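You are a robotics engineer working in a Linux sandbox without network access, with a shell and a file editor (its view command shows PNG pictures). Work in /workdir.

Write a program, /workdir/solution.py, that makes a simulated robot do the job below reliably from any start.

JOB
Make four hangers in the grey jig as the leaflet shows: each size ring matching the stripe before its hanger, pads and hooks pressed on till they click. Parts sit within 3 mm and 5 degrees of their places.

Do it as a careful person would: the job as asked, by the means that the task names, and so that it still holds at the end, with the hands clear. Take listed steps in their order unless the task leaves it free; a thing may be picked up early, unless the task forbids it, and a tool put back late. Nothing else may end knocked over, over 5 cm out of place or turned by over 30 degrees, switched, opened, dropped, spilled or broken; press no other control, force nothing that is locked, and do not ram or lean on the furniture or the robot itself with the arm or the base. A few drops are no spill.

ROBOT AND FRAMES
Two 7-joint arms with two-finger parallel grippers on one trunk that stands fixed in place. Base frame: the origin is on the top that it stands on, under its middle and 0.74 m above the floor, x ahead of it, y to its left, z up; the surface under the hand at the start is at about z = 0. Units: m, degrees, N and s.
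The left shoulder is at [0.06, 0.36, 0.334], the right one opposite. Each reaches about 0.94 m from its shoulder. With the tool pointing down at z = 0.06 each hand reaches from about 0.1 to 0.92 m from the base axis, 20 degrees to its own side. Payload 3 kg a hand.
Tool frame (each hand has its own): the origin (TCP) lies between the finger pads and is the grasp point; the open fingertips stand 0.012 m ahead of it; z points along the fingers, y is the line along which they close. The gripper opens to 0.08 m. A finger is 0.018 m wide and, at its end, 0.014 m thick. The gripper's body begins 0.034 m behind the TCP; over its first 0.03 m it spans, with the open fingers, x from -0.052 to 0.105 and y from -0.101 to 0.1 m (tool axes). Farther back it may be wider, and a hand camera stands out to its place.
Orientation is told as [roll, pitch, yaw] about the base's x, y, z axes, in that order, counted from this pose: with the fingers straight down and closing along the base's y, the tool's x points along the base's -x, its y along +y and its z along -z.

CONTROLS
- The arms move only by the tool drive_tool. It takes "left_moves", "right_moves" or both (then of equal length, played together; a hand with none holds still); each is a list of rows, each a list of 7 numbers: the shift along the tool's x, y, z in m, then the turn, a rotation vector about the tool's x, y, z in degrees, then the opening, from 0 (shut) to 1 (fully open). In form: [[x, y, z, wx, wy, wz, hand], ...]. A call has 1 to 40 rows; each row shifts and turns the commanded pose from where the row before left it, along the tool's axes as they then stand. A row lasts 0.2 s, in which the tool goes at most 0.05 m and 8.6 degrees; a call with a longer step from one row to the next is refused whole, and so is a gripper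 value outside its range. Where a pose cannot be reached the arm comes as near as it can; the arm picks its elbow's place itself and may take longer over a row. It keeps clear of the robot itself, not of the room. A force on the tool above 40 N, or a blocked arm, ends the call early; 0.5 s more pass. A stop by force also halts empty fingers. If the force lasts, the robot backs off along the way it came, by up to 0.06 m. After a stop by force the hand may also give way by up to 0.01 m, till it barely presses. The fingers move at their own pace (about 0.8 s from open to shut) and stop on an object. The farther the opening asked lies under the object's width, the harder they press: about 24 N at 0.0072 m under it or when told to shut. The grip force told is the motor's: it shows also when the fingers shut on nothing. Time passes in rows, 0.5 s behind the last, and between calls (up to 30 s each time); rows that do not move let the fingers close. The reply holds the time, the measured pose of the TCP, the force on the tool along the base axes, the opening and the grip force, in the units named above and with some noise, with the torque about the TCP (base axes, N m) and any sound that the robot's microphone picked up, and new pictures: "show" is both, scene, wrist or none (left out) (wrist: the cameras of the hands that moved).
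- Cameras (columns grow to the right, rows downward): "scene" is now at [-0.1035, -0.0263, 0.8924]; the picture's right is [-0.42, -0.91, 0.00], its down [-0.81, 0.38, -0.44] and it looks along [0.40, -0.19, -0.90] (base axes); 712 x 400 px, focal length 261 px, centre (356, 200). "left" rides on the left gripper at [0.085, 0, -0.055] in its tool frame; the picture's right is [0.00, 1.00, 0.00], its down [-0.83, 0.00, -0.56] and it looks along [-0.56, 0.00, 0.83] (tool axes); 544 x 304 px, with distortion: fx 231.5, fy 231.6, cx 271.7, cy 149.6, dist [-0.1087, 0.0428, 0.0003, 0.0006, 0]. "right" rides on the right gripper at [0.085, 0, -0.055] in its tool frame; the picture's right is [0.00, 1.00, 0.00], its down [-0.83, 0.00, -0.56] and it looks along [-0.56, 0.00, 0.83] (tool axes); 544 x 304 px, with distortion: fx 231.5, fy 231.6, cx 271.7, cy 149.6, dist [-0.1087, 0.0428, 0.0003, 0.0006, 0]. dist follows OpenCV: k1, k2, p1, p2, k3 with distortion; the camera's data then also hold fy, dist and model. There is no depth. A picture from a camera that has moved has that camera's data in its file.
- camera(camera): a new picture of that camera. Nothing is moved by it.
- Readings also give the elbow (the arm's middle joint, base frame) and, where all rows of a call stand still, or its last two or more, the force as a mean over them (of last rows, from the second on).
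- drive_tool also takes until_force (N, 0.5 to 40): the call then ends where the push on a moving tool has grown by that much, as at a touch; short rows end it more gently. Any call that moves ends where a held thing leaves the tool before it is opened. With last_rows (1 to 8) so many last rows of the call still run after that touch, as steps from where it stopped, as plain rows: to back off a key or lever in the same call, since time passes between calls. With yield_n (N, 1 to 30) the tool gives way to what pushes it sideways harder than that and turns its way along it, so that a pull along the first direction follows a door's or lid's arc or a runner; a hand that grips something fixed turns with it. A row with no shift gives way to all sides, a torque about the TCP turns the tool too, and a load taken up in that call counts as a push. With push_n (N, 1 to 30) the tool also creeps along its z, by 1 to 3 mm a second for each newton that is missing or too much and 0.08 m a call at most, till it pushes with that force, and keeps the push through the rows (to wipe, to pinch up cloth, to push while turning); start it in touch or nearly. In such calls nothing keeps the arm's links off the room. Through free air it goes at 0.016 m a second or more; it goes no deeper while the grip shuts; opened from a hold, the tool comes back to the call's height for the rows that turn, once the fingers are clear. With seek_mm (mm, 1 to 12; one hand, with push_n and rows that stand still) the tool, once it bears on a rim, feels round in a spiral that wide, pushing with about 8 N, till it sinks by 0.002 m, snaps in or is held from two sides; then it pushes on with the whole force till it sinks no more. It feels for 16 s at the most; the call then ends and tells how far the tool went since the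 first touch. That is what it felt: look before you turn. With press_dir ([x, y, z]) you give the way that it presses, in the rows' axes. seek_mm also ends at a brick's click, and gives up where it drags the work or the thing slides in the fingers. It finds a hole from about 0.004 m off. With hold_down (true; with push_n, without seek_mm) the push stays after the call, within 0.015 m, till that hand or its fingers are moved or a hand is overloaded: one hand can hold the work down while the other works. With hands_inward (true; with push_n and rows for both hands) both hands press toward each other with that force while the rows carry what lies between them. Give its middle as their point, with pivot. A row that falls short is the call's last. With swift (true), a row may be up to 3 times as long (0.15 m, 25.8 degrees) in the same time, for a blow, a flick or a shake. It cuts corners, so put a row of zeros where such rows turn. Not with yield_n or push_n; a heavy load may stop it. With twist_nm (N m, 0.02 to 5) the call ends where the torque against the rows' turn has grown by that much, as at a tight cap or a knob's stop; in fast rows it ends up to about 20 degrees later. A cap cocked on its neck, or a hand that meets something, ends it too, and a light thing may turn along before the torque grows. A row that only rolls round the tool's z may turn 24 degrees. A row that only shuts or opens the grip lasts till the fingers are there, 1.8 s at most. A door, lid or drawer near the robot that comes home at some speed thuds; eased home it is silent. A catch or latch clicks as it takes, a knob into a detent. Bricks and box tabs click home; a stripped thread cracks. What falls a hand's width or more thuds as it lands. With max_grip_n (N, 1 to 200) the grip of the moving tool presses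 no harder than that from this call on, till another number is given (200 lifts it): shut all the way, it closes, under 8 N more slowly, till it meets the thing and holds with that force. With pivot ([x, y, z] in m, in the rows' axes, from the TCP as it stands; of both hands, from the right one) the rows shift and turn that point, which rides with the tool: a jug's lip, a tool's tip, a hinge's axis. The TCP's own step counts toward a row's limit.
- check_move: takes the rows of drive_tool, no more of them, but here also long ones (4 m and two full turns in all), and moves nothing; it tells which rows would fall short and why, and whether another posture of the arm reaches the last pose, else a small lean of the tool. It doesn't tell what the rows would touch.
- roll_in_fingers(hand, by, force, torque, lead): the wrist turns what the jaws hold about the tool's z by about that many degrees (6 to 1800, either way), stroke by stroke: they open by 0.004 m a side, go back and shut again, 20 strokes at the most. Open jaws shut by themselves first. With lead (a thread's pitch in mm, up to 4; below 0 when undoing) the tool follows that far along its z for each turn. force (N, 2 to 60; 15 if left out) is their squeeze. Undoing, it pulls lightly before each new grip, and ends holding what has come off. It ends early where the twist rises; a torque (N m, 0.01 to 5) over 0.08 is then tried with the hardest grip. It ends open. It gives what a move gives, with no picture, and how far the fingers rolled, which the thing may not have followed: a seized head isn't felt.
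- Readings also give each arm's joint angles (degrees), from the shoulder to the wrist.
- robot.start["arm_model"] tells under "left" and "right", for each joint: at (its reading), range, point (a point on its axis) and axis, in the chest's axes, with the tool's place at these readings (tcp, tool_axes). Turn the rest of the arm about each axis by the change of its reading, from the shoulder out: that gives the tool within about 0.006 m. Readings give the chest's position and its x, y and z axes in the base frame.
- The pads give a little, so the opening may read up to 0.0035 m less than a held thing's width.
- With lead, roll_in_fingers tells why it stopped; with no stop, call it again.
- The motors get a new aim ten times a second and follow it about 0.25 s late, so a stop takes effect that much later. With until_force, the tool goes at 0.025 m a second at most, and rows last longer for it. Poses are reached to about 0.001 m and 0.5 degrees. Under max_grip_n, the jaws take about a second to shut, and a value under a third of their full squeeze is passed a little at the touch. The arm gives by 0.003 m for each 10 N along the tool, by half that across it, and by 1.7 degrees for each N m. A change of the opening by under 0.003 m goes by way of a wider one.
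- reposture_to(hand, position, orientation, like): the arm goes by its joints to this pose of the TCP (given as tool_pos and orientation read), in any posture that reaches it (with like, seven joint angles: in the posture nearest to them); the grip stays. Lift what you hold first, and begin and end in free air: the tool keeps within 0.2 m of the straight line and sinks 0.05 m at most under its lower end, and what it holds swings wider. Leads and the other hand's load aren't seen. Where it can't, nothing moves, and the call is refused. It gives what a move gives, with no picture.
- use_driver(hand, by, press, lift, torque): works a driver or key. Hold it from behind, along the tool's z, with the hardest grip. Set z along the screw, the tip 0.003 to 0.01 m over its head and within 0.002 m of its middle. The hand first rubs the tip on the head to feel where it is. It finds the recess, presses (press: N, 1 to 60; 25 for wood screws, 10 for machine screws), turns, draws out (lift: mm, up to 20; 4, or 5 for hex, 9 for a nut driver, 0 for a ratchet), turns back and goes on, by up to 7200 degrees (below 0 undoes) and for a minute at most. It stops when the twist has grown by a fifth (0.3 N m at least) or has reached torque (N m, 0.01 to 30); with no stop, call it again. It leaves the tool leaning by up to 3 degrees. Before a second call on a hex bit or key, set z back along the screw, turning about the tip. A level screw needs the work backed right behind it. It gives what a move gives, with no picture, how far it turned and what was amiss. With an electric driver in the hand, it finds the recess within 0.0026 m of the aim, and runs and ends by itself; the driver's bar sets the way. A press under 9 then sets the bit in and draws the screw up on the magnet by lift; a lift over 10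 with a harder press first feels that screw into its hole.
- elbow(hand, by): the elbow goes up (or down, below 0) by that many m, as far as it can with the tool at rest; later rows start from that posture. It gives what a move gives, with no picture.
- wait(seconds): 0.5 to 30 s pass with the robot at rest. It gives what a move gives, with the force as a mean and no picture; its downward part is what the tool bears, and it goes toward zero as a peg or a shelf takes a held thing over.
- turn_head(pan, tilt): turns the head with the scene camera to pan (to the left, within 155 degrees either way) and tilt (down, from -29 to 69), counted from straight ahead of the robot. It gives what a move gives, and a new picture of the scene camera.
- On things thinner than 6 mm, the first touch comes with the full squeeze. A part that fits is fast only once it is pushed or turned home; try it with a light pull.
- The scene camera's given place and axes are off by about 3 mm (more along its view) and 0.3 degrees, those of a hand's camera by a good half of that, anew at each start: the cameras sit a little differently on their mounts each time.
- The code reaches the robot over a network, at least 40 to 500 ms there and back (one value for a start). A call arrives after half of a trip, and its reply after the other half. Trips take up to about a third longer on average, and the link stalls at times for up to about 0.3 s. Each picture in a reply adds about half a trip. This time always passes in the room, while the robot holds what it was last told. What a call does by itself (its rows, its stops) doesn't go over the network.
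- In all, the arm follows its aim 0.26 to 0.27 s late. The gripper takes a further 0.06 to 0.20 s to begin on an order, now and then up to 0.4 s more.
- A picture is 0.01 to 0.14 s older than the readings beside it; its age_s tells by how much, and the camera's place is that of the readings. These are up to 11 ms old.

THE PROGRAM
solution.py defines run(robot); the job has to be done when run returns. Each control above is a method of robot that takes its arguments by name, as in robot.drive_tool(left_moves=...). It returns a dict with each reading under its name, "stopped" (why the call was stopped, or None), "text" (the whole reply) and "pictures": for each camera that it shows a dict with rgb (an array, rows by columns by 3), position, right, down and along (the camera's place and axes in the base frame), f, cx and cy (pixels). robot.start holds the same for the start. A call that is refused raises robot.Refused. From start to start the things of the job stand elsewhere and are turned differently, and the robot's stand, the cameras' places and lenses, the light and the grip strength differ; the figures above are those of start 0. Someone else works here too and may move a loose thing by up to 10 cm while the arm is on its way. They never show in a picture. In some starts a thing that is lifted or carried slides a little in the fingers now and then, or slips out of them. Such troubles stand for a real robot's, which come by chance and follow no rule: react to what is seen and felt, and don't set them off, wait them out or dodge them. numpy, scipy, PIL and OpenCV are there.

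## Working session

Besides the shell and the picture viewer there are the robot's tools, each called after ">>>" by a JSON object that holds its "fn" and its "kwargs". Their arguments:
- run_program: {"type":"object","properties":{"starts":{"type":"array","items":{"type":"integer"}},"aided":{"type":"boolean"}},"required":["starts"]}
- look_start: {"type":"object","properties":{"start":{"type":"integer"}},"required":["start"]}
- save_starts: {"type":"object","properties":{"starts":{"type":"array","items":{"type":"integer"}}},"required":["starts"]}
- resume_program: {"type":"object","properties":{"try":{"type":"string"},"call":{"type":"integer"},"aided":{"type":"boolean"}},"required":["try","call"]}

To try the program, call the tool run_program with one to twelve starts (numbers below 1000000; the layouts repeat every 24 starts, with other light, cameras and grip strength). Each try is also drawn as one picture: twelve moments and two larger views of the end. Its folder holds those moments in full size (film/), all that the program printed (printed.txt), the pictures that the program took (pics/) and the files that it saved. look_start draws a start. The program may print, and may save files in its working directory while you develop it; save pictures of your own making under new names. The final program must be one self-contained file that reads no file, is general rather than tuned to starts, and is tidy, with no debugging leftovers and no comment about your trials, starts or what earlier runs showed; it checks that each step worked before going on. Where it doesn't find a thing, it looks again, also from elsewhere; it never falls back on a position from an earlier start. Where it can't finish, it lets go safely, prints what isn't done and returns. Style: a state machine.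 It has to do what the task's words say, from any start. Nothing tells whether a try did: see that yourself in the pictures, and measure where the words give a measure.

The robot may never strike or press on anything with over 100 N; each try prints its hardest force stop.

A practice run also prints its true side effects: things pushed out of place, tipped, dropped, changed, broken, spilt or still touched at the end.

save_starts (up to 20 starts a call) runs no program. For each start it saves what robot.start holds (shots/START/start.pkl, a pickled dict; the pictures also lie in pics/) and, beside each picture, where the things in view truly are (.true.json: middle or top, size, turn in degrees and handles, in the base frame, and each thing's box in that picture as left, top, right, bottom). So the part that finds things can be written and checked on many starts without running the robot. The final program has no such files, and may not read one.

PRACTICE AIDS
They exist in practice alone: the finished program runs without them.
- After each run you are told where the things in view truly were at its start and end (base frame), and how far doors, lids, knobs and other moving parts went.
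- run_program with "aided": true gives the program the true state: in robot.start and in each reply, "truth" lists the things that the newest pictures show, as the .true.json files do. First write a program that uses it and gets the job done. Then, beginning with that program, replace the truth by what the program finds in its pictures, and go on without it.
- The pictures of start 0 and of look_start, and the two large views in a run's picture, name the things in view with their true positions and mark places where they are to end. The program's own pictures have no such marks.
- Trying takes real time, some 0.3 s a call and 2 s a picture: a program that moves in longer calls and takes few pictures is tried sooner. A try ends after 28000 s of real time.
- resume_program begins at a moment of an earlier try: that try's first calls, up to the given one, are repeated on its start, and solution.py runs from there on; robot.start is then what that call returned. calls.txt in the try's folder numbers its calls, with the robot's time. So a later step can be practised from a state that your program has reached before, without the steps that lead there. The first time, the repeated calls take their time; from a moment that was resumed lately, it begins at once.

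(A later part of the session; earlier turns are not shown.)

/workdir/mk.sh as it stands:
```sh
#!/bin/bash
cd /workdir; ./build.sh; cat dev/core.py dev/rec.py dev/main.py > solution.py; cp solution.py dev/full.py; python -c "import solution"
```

```bash
cd /workdir && cat src/z_job.py
```

```text
# ------------------------------------------------------------------------------------------------------- the job

@dataclass
class Fitting:
    """How a kind of part goes into its seat: how deep, the force of a touch, and the pushes to try till it clicks."""
    depth: float
    touch: float
    presses: tuple = ()


FITTINGS = {"body": Fitting(0.011, 5), "pad": Fitting(0.015, 4, (15, 19, 24, 29)),
            "ring": Fitting(0.024, 3), "hook": Fitting(0.012, 3, (15, 19, 24))}
SURVEY_PLACES = ((-0.13, 0.1), (0.09, 0.1), (0.09, 0.3), (0.09, 0.5), (-0.13, 0.5), (-0.13, 0.3))
MOST_SETBACKS, MOST_SEARCHES = 60, 3


def leaflet_seats(jig, colours):
    """All seats in the leaflet's order: bodies, pads, rings, hooks. Hanger 1 is the farthest."""
    hangers = list(enumerate(zip(JIG_SLOTS[::-1], colours[::-1]), 1))
    return [Seat(f"{kind} of hanger {number}", (kind, colour if kind == "ring" else ""), jig @ slot @ place)
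            for kind, places in (("body", [pose()]), ("pad", PAD_SEATS), ("ring", [RING_SEAT]), ("hook", [HOOK_SEAT]))
            for number, (slot, colour) in hangers for place in places]


class Job:
    """The state machine. Each state is a method that returns the next state; a Trouble leads to the state recover."""

    def __init__(self, robot):
        self.robot = robot
        models = {side: Kinematics(side, robot.start) for side in ("left", "right")}
        self.world = World([model.shoulder for model in models.values()])
        self.arms = [Arm(robot, side, model, self.world) for side, model in models.items()]
        self.arms[0].other, self.arms[1].other = self.arms[::-1]
        self.seats, self.setbacks, self.tried_grasps, self.searches = [], [], [], 0
        self.part = self.arm = self.grasp = self.picking = self.placing = None
        self.jig_was_pushed = False

    def run(self, state):
        while state:
            try:
                state = state()
            except Trouble as trouble:
                print(f"Setback in {state.__name__}: {trouble}")
                self.setbacks.append(self.part.middle if self.part else np.zeros(3))
                state = self.recover if len(self.setbacks) < MOST_SETBACKS else self.finish

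    # What the states share.

    @property
    def due_seats(self):
        """The open seats of the leaflet's first unfinished step."""
        empty = [seat for seat in self.seats if not seat.part]
        return [seat for seat in empty if seat.name[0] == empty[0].name[0]]

    def seats_for(self, part):
        return [seat for seat in self.due_seats if seat.name == part.name]

    def setbacks_at(self, part):
        return sum(1 for place in self.setbacks if norm((place - part.middle)[:2]) < 0.02)

    def arms_for(self, place):
        return sorted(self.arms, key=lambda arm: abs(norm((place - arm.kinematics.shoulder)[:2]) - 0.4))

    def jig_views(self, arm, height):
        """An arm's pictures of the jig from three sides."""
        arm.other.park()
        target, side = to_world(self.world.jig.frame, height * Z), np.sign(arm.kinematics.shoulder[1])
        return [view for yaw in (-90, -170, -10)
                for view in arm.view(target, (0.23, 0.3), yaws=side * yaw + np.array([0, -20, 20]), pitches=(15, 25, 34))]

    def table_views(self):
        """Each arm's pictures of the jig and of its own half of the table; from other sides with each search."""
        views, jig = [], self.world.jig.frame
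        for arm, side in zip(self.arms, (1, -1)):
            views += self.jig_views(arm, STRIPE_Z)
            yaws = side * (np.array([0, -30, 30]) + (0, -70, 70)[self.searches % 3])
            for x, y in SURVEY_PLACES:
                tries = (arm.view(to_world(jig, (x + ahead, side * y, 0)), (0.3,), yaws=yaws, pitches=(34, 45)[:1 + (x < 0)])
                         for ahead in (0, 0.04, 0.08))
                views += next(filter(None, tries), [])
        return views

    def close_view(self, part, views):
        """One more picture of a part, from another side than the given ones."""
        for arm in self.arms_for(part.middle):
            arm.other.park()
            found = arm.view(part.middle, (0.19, 0.23, 0.27), unlike=views, hidden_by=self.world.screens(part.middle, part))
            if found:
                return found
        return []

    def goals(self, make_goals, places):
        """The goals of the chosen part for any grasp. They cost more for a grasp like one that has failed."""
        def goals_for(grasp):
            failures = sum(norm(bad.point - grasp.point) < 0.01 and np.trace(bad.tool[:3, :3].T @ grasp.tool[:3, :3]) > 2.9
                           for bad in self.tried_grasps)
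            return [(cost + 2 * failures, tool, seat) for cost, tool, seat in make_goals(self.part, grasp, places)]
        return goals_for

    def due_strokes(self):
        """The strokes by which the chosen part, if it is a body, can slide out parts that lie too near an arm's column."""
        cornered = [part for part in self.world.parts if self.part.kind == "body" and part.kind != "body"
                    and norm(self.world.off_columns(part.middle)) < CORNERED and self.setbacks_at(part) < 3]
        return [stroke for part in cornered for stroke in strokes(self.world, self.part, part)]

    def check_hold(self, in_doubt=False):
        """Makes sure that the part is still in the fingers, and takes note if it has swung or slid there."""
        arm, part = self.arm, self.part
        part.frame = arm.tool @ arm.hold
        if arm.width < 0.002:
            raise Trouble(f"the {part.kind} slipped out of the fingers")
        slid_far = arm.grip_has_changed
        in_doubt = in_doubt or abs(arm.width - arm.held_width) > 0.00025
        if in_doubt or arm.width < 0.009:
            slides = np.arange(0, part.shape.radius / 3, 0.003) if in_doubt else [0]
            arm.take(part, inverse(arm.tool) @ seen_in_hand(part, arm.tool, arm.look(), slides).frame)
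        if slid_far:
            raise Trouble(f"the {part.kind} slid in the fingers")

    def check_jig(self):
        """Measures the jig again, as it stands loose, and moves the seats with it. Returns the pictures."""
        views, jig = self.jig_views(self.arms_for(self.world.jig.middle)[0], 0.05), self.world.jig.frame
        stripes, fitted = Thing("stripes", STRIPES, jig), [seat.part for seat in self.seats if seat.part]
        fit(stripes, views, fitted, creases=False, **ON_THE_LEVEL)
        if edge_support(stripes, views, fitted) > 0.6:
            self.world.jig.frame = stripes.frame
            for rider in self.seats + fitted:
                rider.frame = stripes.frame @ inverse(jig) @ rider.frame
        self.jig_was_pushed = False
        return views

    def check_seat(self, seat, views):
        """Makes sure that a part which has no click sits in its seat, with a closer look where the views leave doubt."""
        if presence(seat.part, views, self.world) < 0.45:
            self.check_jig()
            views = self.close_view(seat.part, [])
            views += self.close_view(seat.part, views)
            if views and max(presence(seat.part, [view], self.world) for view in views) < 0.33:
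                self.part, seat.part, self.part.fitted = seat.part, None, False
                raise Trouble(f"the {seat.label} is not in its place")

    def go_in(self, way):
        """From free air to just above a contact."""
        arm, frames = self.arm, way.frames[-2::-1]
        path = arm.kinematics.follow(arm.joints, frames)
        if path is None or arm.gaps(path, LINK_BALLS, arm.held, arm.hold).min() < 0 or not arm.can_glide(frames):
            raise arm.bar(way.posture, "cannot reach down")
        arm.way_back = way.frames[-2:]
        arm.ease_to(frames[0])

    @property
    def goal(self):
        """The frame that the part is to have at the end of its transfer."""
        return self.placing.frames[0] @ self.grasp.hold

    # The states.

    def find_station(self):
        pictures = itertools.chain([self.robot.start["pictures"]["scene"]],
                                   (self.robot.turn_head(pan=pan, tilt=62)["pictures"]["scene"] for pan in (0, 40, -40)),
                                   (self.robot.camera(camera=arm.side)["pictures"][arm.side] for arm in self.arms))
        found = next(filter(None, (find_jig([View(picture, Lens())]) for picture in pictures)), None)
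        if not found:
            return self.finish
        self.world.set_jig(found[0])
        self.world.room.append(Thing("wall", CLUTTER, found[0]))
        return self.survey

    def survey(self):
        """Measures the jig, the cameras and the boards, and finds the parts."""
        self.arms[0].park()
        views = self.table_views()
        found = find_jig([view for view in views if norm(view.eye - self.world.jig.middle) < 0.25])
        jig = calibrate(found[0], views) if found else None
        if jig is None:
            self.searches += 1
            raise Trouble("the jig's stripes are not clear in the pictures")
        for arm in self.arms:
            balance_colours(jig, [view for view in views if view.lens is arm.lens])
        self.world.set_jig(jig)
        self.world.boards = find_boards(jig, views)
        self.seats = leaflet_seats(jig, found[1])
        update_parts(self.world, views)
        return self.choose

    def search(self):
        """Looks over the whole table again for parts that are missing."""
        self.searches += 1
        update_parts(self.world, self.table_views())
        return self.choose

    def choose(self):
        """Takes a part for the step that is due.

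        Bodies that lean go first, as they may weigh on others; so do hooks that lie, while there is most room in the jig.
        """
        if not self.due_seats:
            return self.final_check
        parts = [part for part in self.world.parts if self.seats_for(part) and not part.fitted and self.setbacks_at(part) < 8]
        astray = self.part and self.world.missing(self.part.name) and not self.part.fitted
        if not parts or astray and not self.searches:
            return self.search if self.searches < MOST_SEARCHES else self.finish
        self.part = min(parts, key=lambda part: self.setbacks_at(part) - part.certainty
                        - (part.kind in ("body", "hook")) * min(part.tilt, 40) / 30)
        return self.inspect

    def inspect(self):
        """Looks closely at the chosen part from two sides, or from more till its pose is clear."""
        sought, views = self.part, []
        for _ in range(4):
            views += self.close_view(sought, views)
            if len(views) > 1:
                update_parts(self.world, views[-3:], sought.middle)
                near = [part for part in self.world.parts
                        if part.name == sought.name and not part.fitted and norm(part.middle - sought.middle) < 0.025]
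                sought = min(near, key=lambda part: norm(part.middle - sought.middle), default=sought)
                if near and sought.certainty > (PERHAPS if sought.kind == "body" else SURE) and (sought.tilt < 5 or len(views) > 2):
                    break
        if len(views) < 2 or sought not in self.world.parts:
            raise Trouble(f"no {sought.kind} is to be seen where it was")
        self.part = sought
        return self.plan

    def plan(self):
        """Straight into a seat if that can be done. Else the part, or what is in its way, first goes to a free spot.

        On its way to the jig a body frees the parts that no hand could get at.
        """
        arms, world, part = self.arms_for(self.part.middle), self.world, self.part
        to_seat = self.goals(seat_goals, self.seats_for(part))
        plan = (plan_transfer(arms, world, part, self.goals(stroke_goals, self.due_strokes()))
                or plan_transfer(arms, world, part, to_seat))
        hindrances = [] if plan else in_the_way(arms, world, part, to_seat)[1]
        if not plan and not hindrances:
            to_spot = self.goals(spot_goals, world.free_spots(part))
            plan = plan_transfer(arms, world, part, to_spot)
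            hindrances = [] if plan else in_the_way(arms, world, part, to_spot)[0]
        if plan:
            self.arm, self.grasp, self.picking, self.placing = plan
            return self.pick
        if hindrances and self.setbacks_at(hindrances[0]) < 4:
            self.setbacks.append(part.middle)
            self.part = hindrances[0]
            return self.inspect
        raise Trouble(f"there is no way to take the {part.kind}")

    def pick(self):
        """Grips the part, after a last look at it. A rough grasp is a light one, so that the part does not shoot out."""
        arm, part, grasp = self.arm, self.part, self.grasp
        arm.other.park()
        arm.travel(self.picking.posture)
        arm.set_fingers(self.picking.opening)
        self.go_in(self.picking)
        if presence(part, [arm.look()], self.world) < 0.28 - 0.15 * self.setbacks_at(part):
            raise Trouble(f"the {part.kind} is not where it was")
        self.tried_grasps.append(grasp)
        arm.ease_to(grasp.tool)
        arm.set_fingers(0, 6 if grasp.rough else 200)
        if arm.width < 0.002 or not grasp.rough and abs(arm.width + 0.0008 - grasp.width) > 0.002:
            arm.set_fingers(self.picking.opening)
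            raise Trouble(f"the fingers did not close on the {part.kind} as planned")
        error = inverse(arm.tool) @ grasp.tool
        arm.take(part, pose(error[:3, 3] * (X + Z), spin(spin_of(error) * Y)) @ grasp.hold)
        return self.lift

    def lift(self):
        """Lifts the part gently, so that nothing comes along with it. One that is jammed aslant is first set straight."""
        arm, part, above = self.arm, self.part, self.picking.frames[1]
        if not arm.feel([above], 3) and not arm.feel([above], 1.5) or arm.load() > 2.5:
            straight = pose(part.frame[:3, 3], settled(part, self.world).frame[:3, :3]) if part.tilt < 25 else part.frame
            low = straight @ inverse(arm.hold)
            arm.feel([self.grasp.tool, low], 12)
            arm.way_back = [pose(frame[:3, 3] + (low - self.grasp.tool)[:3, 3], low[:3, :3]) for frame in arm.way_back]
            arm.feel([shifted(low, 0.025 * Z)], 8)
            if arm.load() > 2.5:
                arm.feel([low], 12)
                arm.let_go(self.picking.opening)
                raise Trouble(f"the {part.kind} is stuck")
        arm.withdraw()
        return self.carry

    def carry(self):
        if self.placing.stroke:
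            self.setbacks.append(self.placing.stroke.part.middle)
        self.arm.travel(self.placing.posture)
        self.check_hold()
        self.go_in(self.placing)
        self.check_hold()
        return self.insert if self.placing.seat else self.sweep if self.placing.stroke else self.set_down

    def sweep(self):
        """Slides a cornered part out with the end of the held body."""
        arm, part = self.arm, self.placing.stroke.part
        end, start, _ = (frame @ inverse(arm.hold) for frame in self.placing.stroke.frames)
        arm.ease_to(start)
        arm.feel([end], 4)
        gone = (arm.tool - start)[:3, 3] * (X + Y)
        part.frame = shifted(part.frame, gone - RUN_UP * unit(gone))
        arm.glide([start], 0.01)
        arm.withdraw()
        return self.replan

    def insert(self):
        """Lowers the part till it touches, feels for the way in if it bears on a rim, and pushes it home."""
        arm, fitting, up = self.arm, FITTINGS[self.part.kind], self.goal[:3, 2]
        clicks = arm.clicks
        for aside in (0, 0.003, -0.003):
            home = self.goal @ inverse(arm.hold)
            start = shifted(home, (fitting.depth + 0.008) * up + aside * np.cross(home[:3, 1], up))
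            down = (-up @ home[:3, :3]).tolist()
            arm.feel([start], 6)
            arm.feel([start, shifted(start, -(fitting.depth + 0.01) * up)], fitting.touch, 0.002)
            if (arm.tool - home)[:3, 3] @ up > 0.0025:
                arm.stay(3, seek_mm=5 if aside else 4, push_n=10, press_dir=down)
                self.jig_was_pushed |= bool(aside) or norm((arm.tool - home)[:2, 3]) > 0.002
            is_in = (arm.tool - home)[:3, 3] @ up < 0.55 * fitting.depth
            for force in fitting.presses:
                if is_in and arm.clicks == clicks:
                    arm.stay(8, push_n=force, press_dir=down)
            if arm.clicks > clicks if fitting.presses else is_in:
                self.placing.seat.part, self.part.fitted, self.searches = self.part, True, 0
                return self.release
            arm.glide([shifted(arm.tool, (fitting.depth + 0.008) * up)], 0.005)
            self.check_hold(in_doubt=True)
        raise Trouble(f"the {self.placing.seat.label} did not go home")

    def set_down(self):
        down = self.goal @ inverse(self.arm.hold)
        self.arm.feel([shifted(down, 0.008 * Z)], 3)
        self.arm.feel([shifted(down, -0.004 * Z)], 2, 0.0008)
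        self.setbacks.append(self.grasp.point)
        return self.release

    def release(self):
        arm, part = self.arm, self.part
        part.frame = self.goal if part.fitted else settled(replace(part, frame=arm.tool @ arm.hold), self.world).frame
        arm.let_go(self.placing.opening)
        arm.withdraw()
        if part.fitted and not FITTINGS[part.kind].presses:
            self.check_seat(self.placing.seat, [arm.look()])
        if self.jig_was_pushed:
            self.check_jig()
        return self.choose

    def recover(self):
        """Brings the hands back to free air, and takes note if a part has been lost from one."""
        arm, part = self.arm, self.part
        if arm and arm.held:
            arm.read(self.robot.wait(seconds=2))
        if arm and arm.held and arm.width < 0.002:
            part.frame = arm.tool @ arm.hold
            at_goal = norm((part.frame - self.goal)[:2, 3]) < 0.005
            part.frame = self.goal if at_goal else settled(part, self.world).frame
            arm.held = None
        for hand in self.arms:
            hand.withdraw()
        if arm and arm.held:
            return self.replan
        if part in self.world.parts and not part.fitted and self.setbacks_at(part) < 2:
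            return self.inspect
        return self.choose if self.seats else self.survey

    def replan(self):
        """A new goal for a part that is still held: its seat by another way, or a place where it can be taken anew."""
        arm, part = self.arm, self.part
        self.check_hold()
        grasp = self.grasp = replace(self.grasp, tool=arm.tool, frame=arm.tool @ arm.hold)
        hopeful = (part.kind == "body" or arm.is_barred(self.placing.posture)) and self.setbacks_at(part) < 3
        choices = [stroke_goals(part, grasp, self.due_strokes()), seat_goals(part, grasp, self.seats_for(part)) * hopeful,
                   spot_goals(part, grasp, self.world.free_spots(part))]
        placings = (plan_placing(arm, self.world, part, grasp, goals, arm.joints) for goals in choices)
        self.placing = next(filter(None, placings), self.picking)
        if not arm.is_barred(self.placing.posture):
            return self.carry
        arm.put_down()
        return self.inspect

    def final_check(self):
        """Looks at the finished hangers from three sides. All their other parts are locked to the bodies."""
        views = self.check_jig()
        for seat in self.seats:
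            if seat.part.kind == "body":
                self.check_seat(seat, best_views(seat.part.middle, views, self.world.screens(seat.part.middle, seat.part)))
        return self.finish

    def finish(self):
        """Sets down what is still held, clears the hands and tells what is not done."""
        for arm in self.arms:
            with suppress(Trouble):
                if arm.held:
                    arm.put_down()
                arm.withdraw()
                arm.park()
        undone = [seat.label for seat in self.seats if not seat.part] if self.seats else ["the jig was not found"]
        print("Not done: " + ", ".join(undone) if undone else "All four hangers are made.")


def run(robot):
    job = Job(robot)
    job.run(job.find_station)
```

```bash
cd /workdir && sed -i 's/^STOP_AT=.*/STOP_AT=None/' dev/main.py && ./mk.sh && cp -r src src_033 && cat dev/rec.py dev/lg.py dev/off.py && nproc && free -g && df -h /workdir | tail -1
```

```text
import pickle, time as _time
class Rec:
    """dev only: records pictures with readings"""
    def __init__(s,robot):
        s._r=robot; s.start=robot.start; s.Refused=robot.Refused; s.n=0; s.last=robot.start; s.t0=_time.time(); s.c0=_time.process_time()
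        if 'arm_model' not in s.start:
            s.start=dict(robot.wait(seconds=.5)); s.start['pictures']={}
            rng=[[-164,164],[-99,99],[-164,164],[6,174],[-164,164],[-33,179],[-209,119]]
            s.start['arm_model']={h:{'point':[[.06,y,0]],'range':rng} for h,y in(('left',.36),('right',-.36))}
        s.log=open('log.txt','w')
    def __getattr__(s,name):
        f=getattr(s._r,name)
        def call(**k):
            s.n+=1
            try: r=f(**k)
            except s.Refused as e:
                print(s.n,name,'REFUSED',e,k.get('hand'),np.round(k.get('like',[])).astype(int).tolist(),file=s.log,flush=True); raise
            if 'left_width' in r: s.last={a:b for a,b in r.items() if a not in('pictures','truth','text')}
            for c,p in (r.get('pictures') or {}).items():
                d={a:b for a,b in p.items() if a!='rgb'}; d['png']=cv2.imencode('.png',np.asarray(p['rgb']))[1]; d['truth']=r.get('truth'); d['read']=s.last; d['cam']=c
                pickle.dump(d,open(f'p{s.n:04d}.pkl','wb'))
            h=k.get('hand') or k.get('camera') or ('left' if 'left_moves' in k else 'right')
            ex={a:b for a,b in r.items() if not a.startswith(('left_','right_','chest','head ','time','text','stopped','pictures','truth','stops','every')) and 'allow' not in a}
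            o={a:b for a,b in k.items() if a not in('left_moves','right_moves','hand','position','orientation','like','camera','press_dir')}
            print(s.n,name[:5],h[0],o or '',*[r.get(a,'') for a in('time_s',h+'_tool_pos',h+'_orientation',h+'_wrist_force',h+'_width')],(r.get('stopped') or '')[:110],ex or '',(f"off{abs(np.subtract(k['like'],r[h+'_joint angles'])).max():.0f} "+str(np.round(r[h+'_joint angles']).astype(int).tolist())) if name=='reposture_to' else '',file=s.log,flush=True)
            s.reply=r
            if r.get('pictures'): s.truth=r.get('truth')
            return r
        return call
    def note(s,*a): print('#',*a,file=s.log,flush=True)
import sys,re
run,a,b=sys.argv[1],int(sys.argv[2]),int(sys.argv[3]); mode=sys.argv[4] if len(sys.argv)>4 else 'all'; n=0
for l in open(f'/workdir/runs/{run}/log.txt'):
    if l[0].isdigit(): n=int(l.split()[0])
    if not a<=n<=b or 'camer' in l or 'REFUSED' in l or l.startswith(('# choose','# pick >','# carry >','# recover','# set_down','# insert >')): continue
    if mode=='#' and (l[0]!='#' or 'check_hold' in l): continue
    if mode=='d' and ' repos ' in l: continue
    l=re.sub(r'cpu[\d.]+ |\{.until_force.: \d\}|the force on the tool |stopped in row |\(\w+ hand\): ','',l.strip()); l=re.sub(r' +',' ',l).replace(', ',',')
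    print((f'{n}' if l[0]=='#' else '')+l[:150])
from full import *
import glob,os,sys,time,re
np.set_printoptions(precision=3,suppress=True,linewidth=190)
cv2.setNumThreads(1)
class Fake:
    class Refused(Exception): pass
    def __init__(s): s.swings=[]
    def reposture_to(s,hand,position,orientation,like):
        a=s.arms[hand]; s.swings.append((a,a.joints.copy(),np.array(like),a.other.joints.copy()))
        return {'stopped':None,hand+'_tool_pos':position,hand+'_orientation':orientation,hand+'_joint angles':like,hand+'_width':a.width,hand+'_wrist_force':[0,0,0]}
def states(run): return pickle.load(open(f'/workdir/runs/{run}/states.pkl','rb'))
def job_of(data):
    r=Fake(); j=thaw(data,r); r.arms={a.side:a for a in j.arms}; return j
def job_at(run,n,name=None):
    k,nm,d=[s for s in states(run) if s[0]<=n and (name is None or s[1]==name)][-1]; j=job_of(d); j.n=k; return j
def log(run): return open(f'/workdir/runs/{run}/log.txt').read().split('\n')
def view_at(run,n,job):
    d=pickle.load(open(f'/workdir/runs/{run}/p{n:04d}.pkl','rb')); d['rgb']=cv2.imdecode(d['png'],1); c=d['cam']
    v=View(d,job.robot.arms[c].lens if c!='scene' else Lens()); v.d=d; v.side=c; v.n=n
    if c!='scene': v.tool=v.told@inverse(CAMERA_MOUNT); v.blockers.append(hand_at(v.tool,d['read'][c+'_width'],False))
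    return v
def pics(run): return [int(f[-8:-4]) for f in sorted(glob.glob(f'/workdir/runs/{run}/p[0-9]*.pkl'))]
def true_of(v,kind,p,within=.03):
    T=[t for t in v.d['truth'] or [] if t['name'].endswith(kind) and norm(p-t['centre'])<within]
    return min(T,key=lambda t:norm(p-t['centre'])) if T else None
def crop(v,p,things=(),size=.11,px=240,text='',screens=()):
    c=v.project(np.array(p,float)); r=size/2*v.focus[0]/max(to_local(v.frame,p)[2],.03); s=px/(2*r)
    im=cv2.warpAffine(v.rgb[:,:,::-1],np.array([[s,0,px/2-s*c[0]],[0,s,px/2-s*c[1]]]),(px,px),flags=cv2.INTER_CUBIC)
    im=(255*(np.clip(im,0,255)/max(np.percentile(im,99),1)).clip(0,1)**.7).astype(np.uint8).copy()
    for t in things:
        e=visible_edges(v,t,[k for k in screens if k is not t])
        for q,o in zip((e.pixels-c)*s+px/2,e.outer):
            if 0<=q[0]<px-1 and 0<=q[1]<px-1: im[int(q[1]+.5),int(q[0]+.5)]=(0,255,0) if o else (255,0,255)
    cv2.putText(im,text,(2,11),0,.38,(0,255,255)); return im
def sheet(ims,cols,out='/workdir/v/a.png'):
    ims=list(ims)
    while len(ims)%cols: ims.append(ims[0]*0)
    cv2.imwrite(out,np.vstack([np.hstack(ims[i:i+cols]) for i in range(0,len(ims),cols)]))
def runs(prefix): return sorted((os.path.basename(r) for r in glob.glob(f'/workdir/runs/{prefix}_*')),key=lambda r:int(r.split('start')[1]))
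2
               total        used        free      shared  buff/cache   available
Mem:               3           0           3           0           0           3
Swap:              0           0           0
/dev/vda        252G  4.8G   77G   6% /
```

>>> {"fn": "run_program", "kwargs": {"starts": [52,54,55,58,65,66,68,69,70,71], "aided": true}}

```text
start 52: the program ran to its end; ended at 2010 s after 1008 calls; force stops 0; side effects: none; picture: runs/033_start52/film.png
truly, at the start (base frame, m): white hanger body middle [0.302, 0.145, 0.051], turned -90.0 degrees; yellow size ring middle [0.174, -0.003, 0.006], turned 31.0 degrees; white hanger body middle [0.346, 0.145, 0.051], turned -90.0 degrees; red size ring middle [0.094, 0.115, 0.006], turned -38.0 degrees; white hanger body middle [0.39, 0.145, 0.051], turned -90.0 degrees; green size ring middle [0.21, 0.19, 0.01], turned -16.0 degrees; white hanger body middle [0.434, 0.145, 0.051], turned -90.0 degrees; blue size ring middle [0.135, 0.164, 0.006], turned -26.0 degrees; grey shoulder pad middle [0.182, -0.238, 0.009], turned -46.0 degrees; grey shoulder pad middle [0.448, -0.57, 0.012], turned -103.0 degrees; black swivel hook middle [0.356, -0.449, 0.043], turned 114.0 degrees; grey shoulder pad middle [0.371, -0.604, 0.017], turned 135.0 degrees; grey shoulder pad middle [0.29, -0.51, 0.017], turned -123.0 degrees; grey shoulder pad middle [0.42, -0.443, 0.017], turned -16.0 degrees; grey shoulder pad middle [0.327, -0.677, 0.009], turned 13.0 degrees; black swivel hook middle [0.438, -0.335, 0.043], turned -108.0 degrees
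truly, at the end (base frame, m): white hanger body middle [0.251, -0.16, 0.055], turned 90.0 degrees; yellow size ring middle [0.252, -0.16, 0.08], turned 7.0 degrees; white hanger body middle [0.307, -0.16, 0.055], turned -90.0 degrees; red size ring middle [0.307, -0.16, 0.08], turned -58.0 degrees; white hanger body middle [0.363, -0.16, 0.055], turned -90.0 degrees; green size ring middle [0.362, -0.16, 0.08], turned -65.0 degrees; white hanger body middle [0.419, -0.16, 0.055], turned -90.0 degrees; blue size ring middle [0.419, -0.161, 0.08], turned -24.0 degrees; grey shoulder pad middle [0.251, -0.26, 0.039], turned 90.0 degrees; grey shoulder pad middle [0.307, -0.06, 0.039], turned -90.0 degrees; black swivel hook middle [0.307, -0.16, 0.121], turned -90.0 degrees; grey shoulder pad middle [0.251, -0.06, 0.039], turned -91.0 degrees; grey shoulder pad middle [0.419, -0.26, 0.039], turned 90.0 degrees; black swivel hook middle [0.251, -0.16, 0.121], turned -90.0 degrees; grey shoulder pad middle [0.419, -0.06, 0.039], turned -90.0 degrees; grey shoulder pad middle [0.307, -0.26, 0.039], turned 90.0 degrees
[146] [146] carry: body slid in fingers [178] stage pad t0 [191] lift: stopped in row 3 (right hand): held thing left tool; c [200] stage pad t0 [213] [213] carry: pad slipped out of fingers [296] stage pad t31 [323] stage pad t90 [325] pick: right arm cannot reach down [333] stage pad t90 [371] stage hook t0 [373] pick: right arm cannot reach down [378] stage hook t0 [380] pick: right arm cannot reach down [387] stage pad t90 [411] stage pad t180 [485] stage pad t90 [546] stage hook t0 [580] pick: right hand met something [590] stage pad t0 [641] stage pad t0 [651] pick: right hand met something [659] stage pad t0 [669] pick: right hand met something [677]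 stage pad t0 All four hangers are made.
calls 1008 real 2220 cpu 241

start 54: the program ran to its end; ended at 1396 s after 807 calls; force stops 0; side effects: none; picture: runs/033_start54/film.png
truly, at the start (base frame, m): white hanger body middle [0.302, 0.245, 0.051], turned -90.0 degrees; yellow size ring middle [0.231, 0.403, 0.006], turned -44.0 degrees; white hanger body middle [0.346, 0.245, 0.051], turned -90.0 degrees; red size ring middle [0.213, 0.121, 0.011], turned -85.0 degrees; white hanger body middle [0.39, 0.245, 0.051], turned -90.0 degrees; green size ring middle [0.163, 0.395, 0.006], turned 68.0 degrees; white hanger body middle [0.434, 0.245, 0.051], turned -90.0 degrees; blue size ring middle [0.168, 0.045, 0.006], turned -14.0 degrees; grey shoulder pad middle [0.348, -0.369, 0.017], turned 61.0 degrees; grey shoulder pad middle [0.465, -0.54, 0.009], turned -20.0 degrees; grey shoulder pad middle [0.168, -0.34, 0.009], turned 83.0 degrees; grey shoulder pad middle [0.213, -0.25, 0.012], turned 102.0 degrees; black swivel hook middle [0.174, -0.162, 0.035], turned -72.0 degrees; grey shoulder pad middle [0.444, -0.254, 0.016], turned -8.0 degrees; grey shoulder pad middle [0.362, -0.299, 0.017], turned 92.0 degrees; grey shoulder pad middle [0.42, -0.355, 0.017], turned -3.0 degrees
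truly, at the end (base frame, m): white hanger body middle [0.251, -0.06, 0.055], turned -90.0 degrees; yellow size ring middle [0.251, -0.061, 0.08], turned -63.0 degrees; white hanger body middle [0.419, -0.06, 0.055], turned -90.0 degrees; red size ring middle [0.307, -0.06, 0.08], turned -81.0 degrees; white hanger body middle [0.307, -0.059, 0.055], turned -90.0 degrees; green size ring middle [0.363, -0.06, 0.08], turned 37.0 degrees; white hanger body middle [0.363, -0.06, 0.055], turned -90.0 degrees; blue size ring middle [0.419, -0.059, 0.08], turned -18.0 degrees; grey shoulder pad middle [0.419, 0.04, 0.039], turned 90.0 degrees; grey shoulder pad middle [0.251, 0.04, 0.039], turned -90.0 degrees; black swivel hook middle [0.251, -0.06, 0.121], turned -87.0 degrees; grey shoulder pad middle [0.307, -0.159, 0.039], turned -90.0 degrees; grey shoulder pad middle [0.251, -0.16, 0.039], turned 89.0 degrees; black swivel hook middle [0.307, -0.059, 0.121], turned -89.0 degrees; grey shoulder pad middle [0.307, 0.041, 0.039], turned -90.0 degrees; grey shoulder pad middle [0.363, 0.04, 0.039], turned 89.0 degrees
[47] sweep pad [104] sweep ring [225] stage hook t0 [251] stage pad t23 [271] [271] carry: pad slipped out of fingers [273] recover: stopped in row 1 (left hand): held thing left tool; [306] stage pad t0 [584] stage hook t46 [644] carry: stopped (right hand): held thing left tool; commanded [657] inspect: no hook is to be seen where it was All four hangers are made.
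calls 807 real 1709 cpu 173

start 55: the program ran to its end; ended at 1131 s after 616 calls; force stops 0; side effects: none; picture: runs/033_start55/film.png
truly, at the start (base frame, m): white hanger body middle [0.295, 0.449, 0.051], turned -92.0 degrees; white hanger body middle [0.339, 0.448, 0.051], turned -92.0 degrees; white hanger body middle [0.383, 0.446, 0.051], turned -92.0 degrees; white hanger body middle [0.427, 0.445, 0.051], turned -92.0 degrees; blue size ring middle [0.219, 0.341, 0.014], turned 116.0 degrees; grey shoulder pad middle [0.148, -0.145, 0.009], turned 114.0 degrees; grey shoulder pad middle [0.071, -0.166, 0.009], turned -147.0 degrees; black swivel hook middle [0.111, 0.157, 0.035], turned -76.0 degrees; grey shoulder pad middle [0.47, -0.288, 0.009], turned 64.0 degrees; grey shoulder pad middle [0.422, -0.19, 0.017], turned -55.0 degrees; black swivel hook middle [0.376, -0.356, 0.035], turned -30.0 degrees; grey shoulder pad middle [0.326, -0.191, 0.017], turned -98.0 degrees; grey shoulder pad middle [0.428, -0.055, 0.017], turned -15.0 degrees; black swivel hook middle [0.361, -0.268, 0.043], turned 99.0 degrees; grey shoulder pad middle [0.259, -0.139, 0.017], turned -55.0 degrees; grey shoulder pad middle [0.372, -0.145, 0.017], turned -94.0 degrees
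truly, at the end (base frame, m): white hanger body middle [0.418, 0.14, 0.055], turned -90.0 degrees; yellow size ring middle [0.251, 0.14, 0.08], turned 100.0 degrees; white hanger body middle [0.362, 0.14, 0.055], turned -90.0 degrees; red size ring middle [0.307, 0.141, 0.08], turned -72.0 degrees; white hanger body middle [0.307, 0.14, 0.055], turned -90.0 degrees; green size ring middle [0.363, 0.14, 0.08], turned -121.0 degrees; white hanger body middle [0.251, 0.14, 0.055], turned -90.0 degrees; blue size ring middle [0.419, 0.14, 0.08], turned 124.0 degrees; grey shoulder pad middle [0.307, 0.04, 0.039], turned -90.0 degrees; grey shoulder pad middle [0.418, 0.24, 0.039], turned -91.0 degrees; black swivel hook middle [0.362, 0.14, 0.121], turned -90.0 degrees; grey shoulder pad middle [0.251, 0.24, 0.039], turned -90.0 degrees; grey shoulder pad middle [0.251, 0.04, 0.039], turned -90.0 degrees; black swivel hook middle [0.307, 0.14, 0.121], turned -90.0 degrees; grey shoulder pad middle [0.362, 0.04, 0.039], turned -90.0 degrees; grey shoulder pad middle [0.362, 0.24, 0.039], turned -89.0 degrees
[70] sweep ring [293] stage pad t0 [334] stage pad t0 All four hangers are made.
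calls 616 real 1298 cpu 92

start 58: the program ran to its end; ended at 1255 s after 692 calls; force stops 0; side effects: none; picture: runs/033_start58/film.png
truly, at the start (base frame, m): white hanger body middle [0.302, 0.245, 0.051], turned -90.0 degrees; yellow size ring middle [0.181, 0.243, 0.006], turned -141.0 degrees; white hanger body middle [0.346, 0.245, 0.051], turned -90.0 degrees; red size ring middle [0.476, 0.192, 0.012], turned 115.0 degrees; white hanger body middle [0.39, 0.245, 0.051], turned -90.0 degrees; green size ring middle [0.148, 0.095, 0.006], turned 156.0 degrees; white hanger body middle [0.434, 0.245, 0.051], turned -90.0 degrees; blue size ring middle [0.192, 0.3, 0.006], turned -126.0 degrees; grey shoulder pad middle [0.452, -0.415, 0.014], turned 33.0 degrees; grey shoulder pad middle [0.376, -0.5, 0.017], turned 35.0 degrees; grey shoulder pad middle [0.464, -0.485, 0.009], turned -24.0 degrees; grey shoulder pad middle [0.256, -0.269, 0.017], turned 118.0 degrees; black swivel hook middle [0.282, -0.55, 0.035], turned 7.0 degrees; grey shoulder pad middle [0.159, -0.245, 0.009], turned -90.0 degrees; grey shoulder pad middle [0.175, -0.312, 0.009], turned -40.0 degrees; black swivel hook middle [0.361, -0.396, 0.043], turned -172.0 degrees
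truly, at the end (base frame, m): white hanger body middle [0.307, -0.06, 0.055], turned -90.0 degrees; yellow size ring middle [0.181, 0.243, 0.006], turned -141.0 degrees; white hanger body middle [0.419, -0.06, 0.055], turned -90.0 degrees; white hanger body middle [0.251, -0.06, 0.055], turned -90.0 degrees; green size ring middle [0.148, 0.095, 0.006], turned 156.0 degrees; white hanger body middle [0.363, -0.06, 0.055], turned -90.0 degrees; blue size ring middle [0.192, 0.3, 0.006], turned -126.0 degrees; grey shoulder pad middle [0.307, -0.16, 0.039], turned -90.0 degrees; grey shoulder pad middle [0.363, 0.04, 0.039], turned -89.0 degrees; black swivel hook middle [0.142, -0.593, 0.035], turned 89.0 degrees; grey shoulder pad middle [0.307, 0.04, 0.039], turned -90.0 degrees; grey shoulder pad middle [0.363, -0.16, 0.039], turned 90.0 degrees; black swivel hook middle [0.282, -0.55, 0.035], turned 7.0 degrees; grey shoulder pad middle [0.419, 0.04, 0.039], turned -90.0 degrees; grey shoulder pad middle [0.419, -0.16, 0.039], turned -90.0 degrees; black swivel hook middle [0.361, -0.396, 0.043], turned -172.0 degrees
[176] stage pad t0 [319] stage pad t13 [399] stage hook t0 [428] stage hook t0 [456] stage hook t0 [485] stage hook t0 [513] stage hook t0 [541] stage hook t0 [565] plan: there is no way to take pad [571] plan: there is no way to take pad Not done: pad4, ring1, ring2, ring3, ring4, hook1, hook2, hook3, hook4
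calls 692 real 1514 cpu 268

start 65: the program ran to its end; ended at 1144 s after 677 calls; force stops 0; side effects: none; picture: runs/033_start65/film.png
truly, at the start (base frame, m): white hanger body middle [0.302, 0.445, 0.051], turned -90.0 degrees; yellow size ring middle [0.104, 0.196, 0.006], turned -102.0 degrees; white hanger body middle [0.346, 0.445, 0.051], turned -90.0 degrees; red size ring middle [0.259, 0.498, 0.014], turned -176.0 degrees; white hanger body middle [0.39, 0.445, 0.051], turned -90.0 degrees; green size ring middle [0.194, 0.273, 0.006], turned 80.0 degrees; white hanger body middle [0.434, 0.445, 0.051], turned -90.0 degrees; grey shoulder pad middle [0.054, -0.213, 0.009], turned 50.0 degrees; grey shoulder pad middle [0.159, 0.128, 0.009], turned -147.0 degrees; black swivel hook middle [0.167, -0.161, 0.035], turned -110.0 degrees; grey shoulder pad middle [0.256, -0.169, 0.017], turned -21.0 degrees; grey shoulder pad middle [0.318, -0.165, 0.017], turned 164.0 degrees; black swivel hook middle [0.433, -0.142, 0.043], turned -91.0 degrees; grey shoulder pad middle [0.377, -0.173, 0.017], turned -129.0 degrees; grey shoulder pad middle [0.294, -0.392, 0.009], turned 135.0 degrees; black swivel hook middle [0.419, -0.395, 0.035], turned 137.0 degrees
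truly, at the end (base frame, m): white hanger body middle [0.363, 0.141, 0.055], turned -90.0 degrees; yellow size ring middle [0.25, 0.14, 0.08], turned -95.0 degrees; white hanger body middle [0.419, 0.141, 0.055], turned -90.0 degrees; white hanger body middle [0.251, 0.14, 0.055], turned -90.0 degrees; white hanger body middle [0.307, 0.14, 0.055], turned -90.0 degrees; blue size ring middle [0.098, 0.429, 0.006], turned -63.0 degrees; grey shoulder pad middle [0.307, 0.04, 0.039], turned -90.0 degrees; grey shoulder pad middle [0.363, 0.041, 0.039], turned -90.0 degrees; black swivel hook middle [0.167, -0.161, 0.035], turned -110.0 degrees; grey shoulder pad middle [0.419, 0.241, 0.039], turned -90.0 degrees; grey shoulder pad middle [0.419, 0.041, 0.039], turned 90.0 degrees; black swivel hook middle [0.321, -0.131, 0.043], turned -90.0 degrees; grey shoulder pad middle [0.363, 0.241, 0.039], turned -90.0 degrees; grey shoulder pad middle [0.251, 0.04, 0.039], turned 90.0 degrees; black swivel hook middle [0.419, -0.395, 0.035], turned 137.0 degrees; grey shoulder pad middle [0.307, 0.24, 0.039], turned -90.0 degrees
[321] stage hook t0 [347] stage pad t0 [450] stage ring t0 [458] pick: fingers did not close on ring as planned [467] plan: there is no way to take ring [475] inspect: no ring is to be seen where it was [551] inspect: no ring is to be seen where it was [598] inspect: no ring is to be seen where it was Not done: ring1, hook1, hook2, hook3, hook4
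calls 677 real 1440 cpu 190

start 66: the program ran to its end; ended at 1258 s after 785 calls; force stops 0; side effects: none; picture: runs/033_start66/film.png
truly, at the start (base frame, m): white hanger body middle [0.302, 0.445, 0.051], turned -90.0 degrees; yellow size ring middle [0.246, 0.308, 0.014], turned 128.0 degrees; white hanger body middle [0.346, 0.445, 0.051], turned -90.0 degrees; white hanger body middle [0.39, 0.445, 0.051], turned -90.0 degrees; green size ring middle [0.184, 0.236, 0.006], turned 135.0 degrees; white hanger body middle [0.434, 0.445, 0.051], turned -90.0 degrees; grey shoulder pad middle [0.281, -0.038, 0.017], turned 60.0 degrees; grey shoulder pad middle [0.474, -0.238, 0.009], turned -129.0 degrees; black swivel hook middle [0.413, -0.075, 0.043], turned 171.0 degrees; grey shoulder pad middle [0.191, -0.175, 0.009], turned 135.0 degrees; grey shoulder pad middle [0.381, -0.176, 0.017], turned -162.0 degrees; black swivel hook middle [0.423, -0.367, 0.035], turned -1.0 degrees; grey shoulder pad middle [0.478, -0.137, 0.009], turned -109.0 degrees; grey shoulder pad middle [0.278, -0.199, 0.017], turned -150.0 degrees; black swivel hook middle [0.176, -0.062, 0.035], turned 159.0 degrees; grey shoulder pad middle [0.351, -0.061, 0.017], turned -2.0 degrees
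truly, at the end (base frame, m): white hanger body middle [0.307, 0.14, 0.055], turned -90.0 degrees; yellow size ring middle [0.251, 0.141, 0.08], turned 114.0 degrees; white hanger body middle [0.251, 0.14, 0.055], turned -90.0 degrees; red size ring middle [0.307, 0.14, 0.08], turned -36.0 degrees; white hanger body middle [0.363, 0.14, 0.055], turned -90.0 degrees; green size ring middle [0.363, 0.141, 0.08], turned 140.0 degrees; white hanger body middle [0.419, 0.14, 0.055], turned -90.0 degrees; blue size ring middle [0.419, 0.14, 0.08], turned 87.0 degrees; grey shoulder pad middle [0.363, 0.24, 0.039], turned 90.0 degrees; grey shoulder pad middle [0.307, 0.04, 0.039], turned -90.0 degrees; black swivel hook middle [0.363, 0.14, 0.121], turned -90.0 degrees; grey shoulder pad middle [0.363, 0.04, 0.039], turned 90.0 degrees; grey shoulder pad middle [0.419, 0.04, 0.039], turned -90.0 degrees; black swivel hook middle [0.307, 0.14, 0.121], turned -90.0 degrees; grey shoulder pad middle [0.251, 0.04, 0.039], turned -90.0 degrees; grey shoulder pad middle [0.251, 0.24, 0.039], turned 90.0 degrees
[109] carry: stopped in row 2 (left hand): arm was blocked (arm ne [115] carry: stopped in row 2 (left hand): arm was blocked (arm ne [261] stage pad t0 [267] pick: pad is not where it was [272] stage pad t0 [354] stage pad t0 [568] pick: left arm has no free path [708] stage hook t0 All four hangers are made.
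calls 785 real 1493 cpu 135

start 68: the program ran to its end; ended at 1263 s after 700 calls; force stops 1, the hardest at 40 N; side effects: none; picture: runs/033_start68/film.png
truly, at the start (base frame, m): white hanger body middle [0.302, 0.445, 0.051], turned -90.0 degrees; yellow size ring middle [0.483, 0.439, 0.006], turned -103.0 degrees; white hanger body middle [0.346, 0.445, 0.051], turned -90.0 degrees; red size ring middle [0.174, 0.317, 0.006], turned 171.0 degrees; white hanger body middle [0.39, 0.445, 0.051], turned -90.0 degrees; green size ring middle [0.119, 0.081, 0.006], turned 122.0 degrees; white hanger body middle [0.434, 0.445, 0.051], turned -90.0 degrees; blue size ring middle [0.305, 0.62, 0.006], turned -52.0 degrees; grey shoulder pad middle [0.268, -0.145, 0.017], turned 60.0 degrees; grey shoulder pad middle [0.313, -0.291, 0.017], turned 152.0 degrees; black swivel hook middle [0.467, 0.13, 0.035], turned 89.0 degrees; grey shoulder pad middle [0.17, -0.212, 0.009], turned -147.0 degrees; grey shoulder pad middle [0.479, -0.279, 0.009], turned 91.0 degrees; black swivel hook middle [0.472, -0.162, 0.035], turned 59.0 degrees; grey shoulder pad middle [0.186, -0.074, 0.009], turned 9.0 degrees; grey shoulder pad middle [0.311, -0.033, 0.017], turned 4.0 degrees
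truly, at the end (base frame, m): white hanger body middle [0.363, 0.14, 0.055], turned -90.0 degrees; yellow size ring middle [0.25, 0.14, 0.08], turned -44.0 degrees; white hanger body middle [0.419, 0.14, 0.055], turned -90.0 degrees; red size ring middle [0.307, 0.141, 0.08], turned -178.0 degrees; white hanger body middle [0.251, 0.14, 0.055], turned -90.0 degrees; green size ring middle [0.363, 0.141, 0.08], turned 134.0 degrees; white hanger body middle [0.307, 0.14, 0.055], turned -90.0 degrees; blue size ring middle [0.419, 0.14, 0.08], turned -52.0 degrees; grey shoulder pad middle [0.307, 0.24, 0.039], turned 91.0 degrees; grey shoulder pad middle [0.363, 0.04, 0.039], turned 90.0 degrees; black swivel hook middle [0.251, 0.14, 0.121], turned -90.0 degrees; grey shoulder pad middle [0.251, 0.04, 0.039], turned 90.0 degrees; grey shoulder pad middle [0.251, 0.24, 0.039], turned -89.0 degrees; black swivel hook middle [0.307, 0.141, 0.121], turned -90.0 degrees; grey shoulder pad middle [0.419, 0.24, 0.039], turned 90.0 degrees; grey shoulder pad middle [0.419, 0.04, 0.039], turned -90.0 degrees
[46] sweep ring [267] stage pad t0 [344] stage hook t0 [370] stage pad t0 [583] stage hook t0 [632] stage hook t0 All four hangers are made.
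calls 700 real 1517 cpu 134

start 69: the program ran to its end; ended at 1516 s after 773 calls; force stops 0; side effects: none; picture: runs/033_start69/film.png
truly, at the start (base frame, m): white hanger body middle [0.302, 0.445, 0.051], turned -90.0 degrees; white hanger body middle [0.346, 0.445, 0.051], turned -90.0 degrees; red size ring middle [0.174, 0.376, 0.006], turned -101.0 degrees; white hanger body middle [0.39, 0.445, 0.051], turned -90.0 degrees; green size ring middle [0.476, 0.516, 0.011], turned 84.0 degrees; white hanger body middle [0.434, 0.445, 0.051], turned -90.0 degrees; grey shoulder pad middle [0.231, -0.247, 0.017], turned -137.0 degrees; grey shoulder pad middle [0.397, -0.094, 0.017], turned -93.0 degrees; black swivel hook middle [0.476, -0.316, 0.035], turned 27.0 degrees; grey shoulder pad middle [0.191, -0.34, 0.009], turned -131.0 degrees; grey shoulder pad middle [0.409, -0.152, 0.017], turned -149.0 degrees; black swivel hook middle [0.161, -0.133, 0.035], turned -65.0 degrees; grey shoulder pad middle [0.355, -0.338, 0.009], turned -167.0 degrees; grey shoulder pad middle [0.457, -0.045, 0.012], turned 134.0 degrees; black swivel hook middle [0.267, -0.362, 0.035], turned -96.0 degrees; grey shoulder pad middle [0.268, -0.13, 0.017], turned -158.0 degrees
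truly, at the end (base frame, m): white hanger body middle [0.25, 0.136, 0.055], turned -89.0 degrees; yellow size ring middle [0.25, 0.137, 0.08], turned 117.0 degrees; white hanger body middle [0.419, 0.139, 0.055], turned 91.0 degrees; red size ring middle [0.307, 0.137, 0.08], turned -113.0 degrees; white hanger body middle [0.307, 0.137, 0.055], turned 91.0 degrees; green size ring middle [0.362, 0.138, 0.08], turned 31.0 degrees; white hanger body middle [0.362, 0.138, 0.055], turned -89.0 degrees; blue size ring middle [0.419, 0.139, 0.08], turned -105.0 degrees; grey shoulder pad middle [0.418, 0.239, 0.039], turned -90.0 degrees; grey shoulder pad middle [0.306, 0.237, 0.039], turned -90.0 degrees; black swivel hook middle [0.25, 0.136, 0.121], turned -90.0 degrees; grey shoulder pad middle [0.249, 0.236, 0.039], turned 91.0 degrees; grey shoulder pad middle [0.308, 0.037, 0.039], turned 91.0 degrees; black swivel hook middle [0.419, 0.139, 0.121], turned -89.0 degrees; grey shoulder pad middle [0.42, 0.039, 0.039], turned -89.0 degrees; grey shoulder pad middle [0.252, 0.036, 0.039], turned -89.0 degrees
[46] sweep pad [58] carry: stopped (left hand): held thing left tool; commanded  [64] sweep pad [120] sweep ring [228] stage pad t0 [281] [281] carry: pad slipped out of fingers [359] stage hook t0 [387] stage pad t21 [430] stage pad t0 [535] pick: left arm has no free path [595] stage ring t32 All four hangers are made.
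calls 773 real 1700 cpu 138

start 70: the program ran to its end; ended at 2232 s after 1097 calls; force stops 0; side effects: coat hook2 is still touched; picture: runs/033_start70/film.png
truly, at the start (base frame, m): white hanger body middle [0.302, 0.345, 0.051], turned -90.0 degrees; yellow size ring middle [0.263, 0.514, 0.006], turned 94.0 degrees; white hanger body middle [0.346, 0.345, 0.051], turned -90.0 degrees; white hanger body middle [0.39, 0.345, 0.051], turned -90.0 degrees; green size ring middle [0.191, 0.263, 0.006], turned -122.0 degrees; white hanger body middle [0.434, 0.345, 0.051], turned -90.0 degrees; blue size ring middle [0.363, 0.544, 0.006], turned 53.0 degrees; grey shoulder pad middle [0.322, -0.198, 0.017], turned -72.0 degrees; grey shoulder pad middle [0.465, -0.204, 0.009], turned -149.0 degrees; black swivel hook middle [0.484, -0.289, 0.035], turned 78.0 degrees; grey shoulder pad middle [0.342, -0.482, 0.009], turned 75.0 degrees; grey shoulder pad middle [0.348, -0.37, 0.017], turned 38.0 degrees; black swivel hook middle [0.181, -0.325, 0.006], turned -92.0 degrees; grey shoulder pad middle [0.168, -0.155, 0.009], turned 21.0 degrees; grey shoulder pad middle [0.362, -0.298, 0.017], turned -159.0 degrees; black swivel hook middle [0.172, -0.298, 0.035], turned -165.0 degrees
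truly, at the end (base frame, m): white hanger body middle [0.307, 0.04, 0.055], turned -90.0 degrees; white hanger body middle [0.251, 0.04, 0.055], turned -90.0 degrees; white hanger body middle [0.363, 0.041, 0.055], turned -90.0 degrees; white hanger body middle [0.419, 0.041, 0.055], turned -90.0 degrees; grey shoulder pad middle [0.363, 0.141, 0.039], turned -90.0 degrees; grey shoulder pad middle [0.251, 0.14, 0.039], turned -90.0 degrees; black swivel hook middle [0.251, 0.04, 0.121], turned -90.0 degrees; grey shoulder pad middle [0.307, -0.06, 0.039], turned 90.0 degrees; grey shoulder pad middle [0.363, -0.059, 0.039], turned 90.0 degrees; black swivel hook middle [0.363, 0.041, 0.121], turned -90.0 degrees; grey shoulder pad middle [0.307, 0.14, 0.039], turned 90.0 degrees; grey shoulder pad middle [0.419, -0.059, 0.039], turned -90.0 degrees; black swivel hook middle [0.225, 0.496, 0.419], turned 32.0 degrees; grey shoulder pad middle [0.419, 0.141, 0.039], turned 90.0 degrees; grey shoulder pad middle [0.251, -0.06, 0.039], turned -90.0 degrees; black swivel hook middle [0.419, 0.041, 0.121], turned -90.0 degrees
[69] sweep pad [86] sweep hook [186] carry: left arm has no free path [209] inspect: no pad is to be seen where it was [318] stage pad t90 [345] stage pad t180 [391] stage pad t0 [506] pick: left arm cannot reach down [518] pick: left arm cannot reach down [552] stage ring t92 [580] pick: left arm cannot reach down [618] pick: left arm cannot reach down [630] pick: left arm cannot reach down [715] [715] insert: hook slipped out of fingers [725] inspect: no hook is to be seen where it was [770] stage hook t96 [786] pick: left hand met something [834] pick: left hand met something [867] stage hook t96 [934] stage hook t96 Not done: hook3
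calls 1097 real 2610 cpu 324

start 71: the program ran to its end; ended at 1468 s after 718 calls; force stops 0; side effects: none; picture: runs/033_start71/film.png
truly, at the start (base frame, m): white hanger body middle [0.302, 0.245, 0.051], turned -90.0 degrees; yellow size ring middle [0.156, -0.119, 0.006], turned 58.0 degrees; white hanger body middle [0.346, 0.245, 0.051], turned -90.0 degrees; red size ring middle [0.109, 0.195, 0.006], turned -147.0 degrees; white hanger body middle [0.39, 0.245, 0.051], turned -90.0 degrees; green size ring middle [0.367, 0.435, 0.006], turned 39.0 degrees; white hanger body middle [0.434, 0.245, 0.051], turned -90.0 degrees; blue size ring middle [0.086, 0.252, 0.006], turned 80.0 degrees; grey shoulder pad middle [0.453, -0.404, 0.014], turned 165.0 degrees; grey shoulder pad middle [0.312, -0.388, 0.017], turned -152.0 degrees; black swivel hook middle [0.091, -0.051, 0.035], turned 133.0 degrees; grey shoulder pad middle [0.4, -0.567, 0.009], turned 1.0 degrees; grey shoulder pad middle [0.303, -0.564, 0.009], turned -32.0 degrees; black swivel hook middle [0.455, -0.288, 0.035], turned -4.0 degrees; grey shoulder pad middle [0.467, -0.539, 0.009], turned 135.0 degrees; grey shoulder pad middle [0.358, -0.5, 0.017], turned -81.0 degrees
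truly, at the end (base frame, m): white hanger body middle [0.419, -0.06, 0.055], turned -90.0 degrees; yellow size ring middle [0.251, -0.06, 0.08], turned 58.0 degrees; white hanger body middle [0.307, -0.059, 0.055], turned -90.0 degrees; red size ring middle [0.307, -0.059, 0.08], turned -96.0 degrees; white hanger body middle [0.251, -0.06, 0.055], turned -90.0 degrees; green size ring middle [0.363, -0.06, 0.08], turned 53.0 degrees; white hanger body middle [0.363, -0.06, 0.055], turned -90.0 degrees; blue size ring middle [0.419, -0.06, 0.08], turned 76.0 degrees; grey shoulder pad middle [0.251, -0.16, 0.039], turned -90.0 degrees; grey shoulder pad middle [0.419, 0.04, 0.039], turned -90.0 degrees; black swivel hook middle [0.307, -0.059, 0.121], turned -90.0 degrees; grey shoulder pad middle [0.251, 0.04, 0.039], turned -90.0 degrees; grey shoulder pad middle [0.363, -0.16, 0.039], turned -90.0 degrees; black swivel hook middle [0.419, -0.06, 0.121], turned -90.0 degrees; grey shoulder pad middle [0.307, -0.159, 0.039], turned 90.0 degrees; grey shoulder pad middle [0.419, -0.16, 0.039], turned -90.0 degrees
[48] sweep ring [328] pick: pad is not where it was [337] inspect: no pad is to be seen where it was [366] stage pad t0 [412] stage pad t15 All four hangers are made.
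calls 718 real 1631 cpu 116
```

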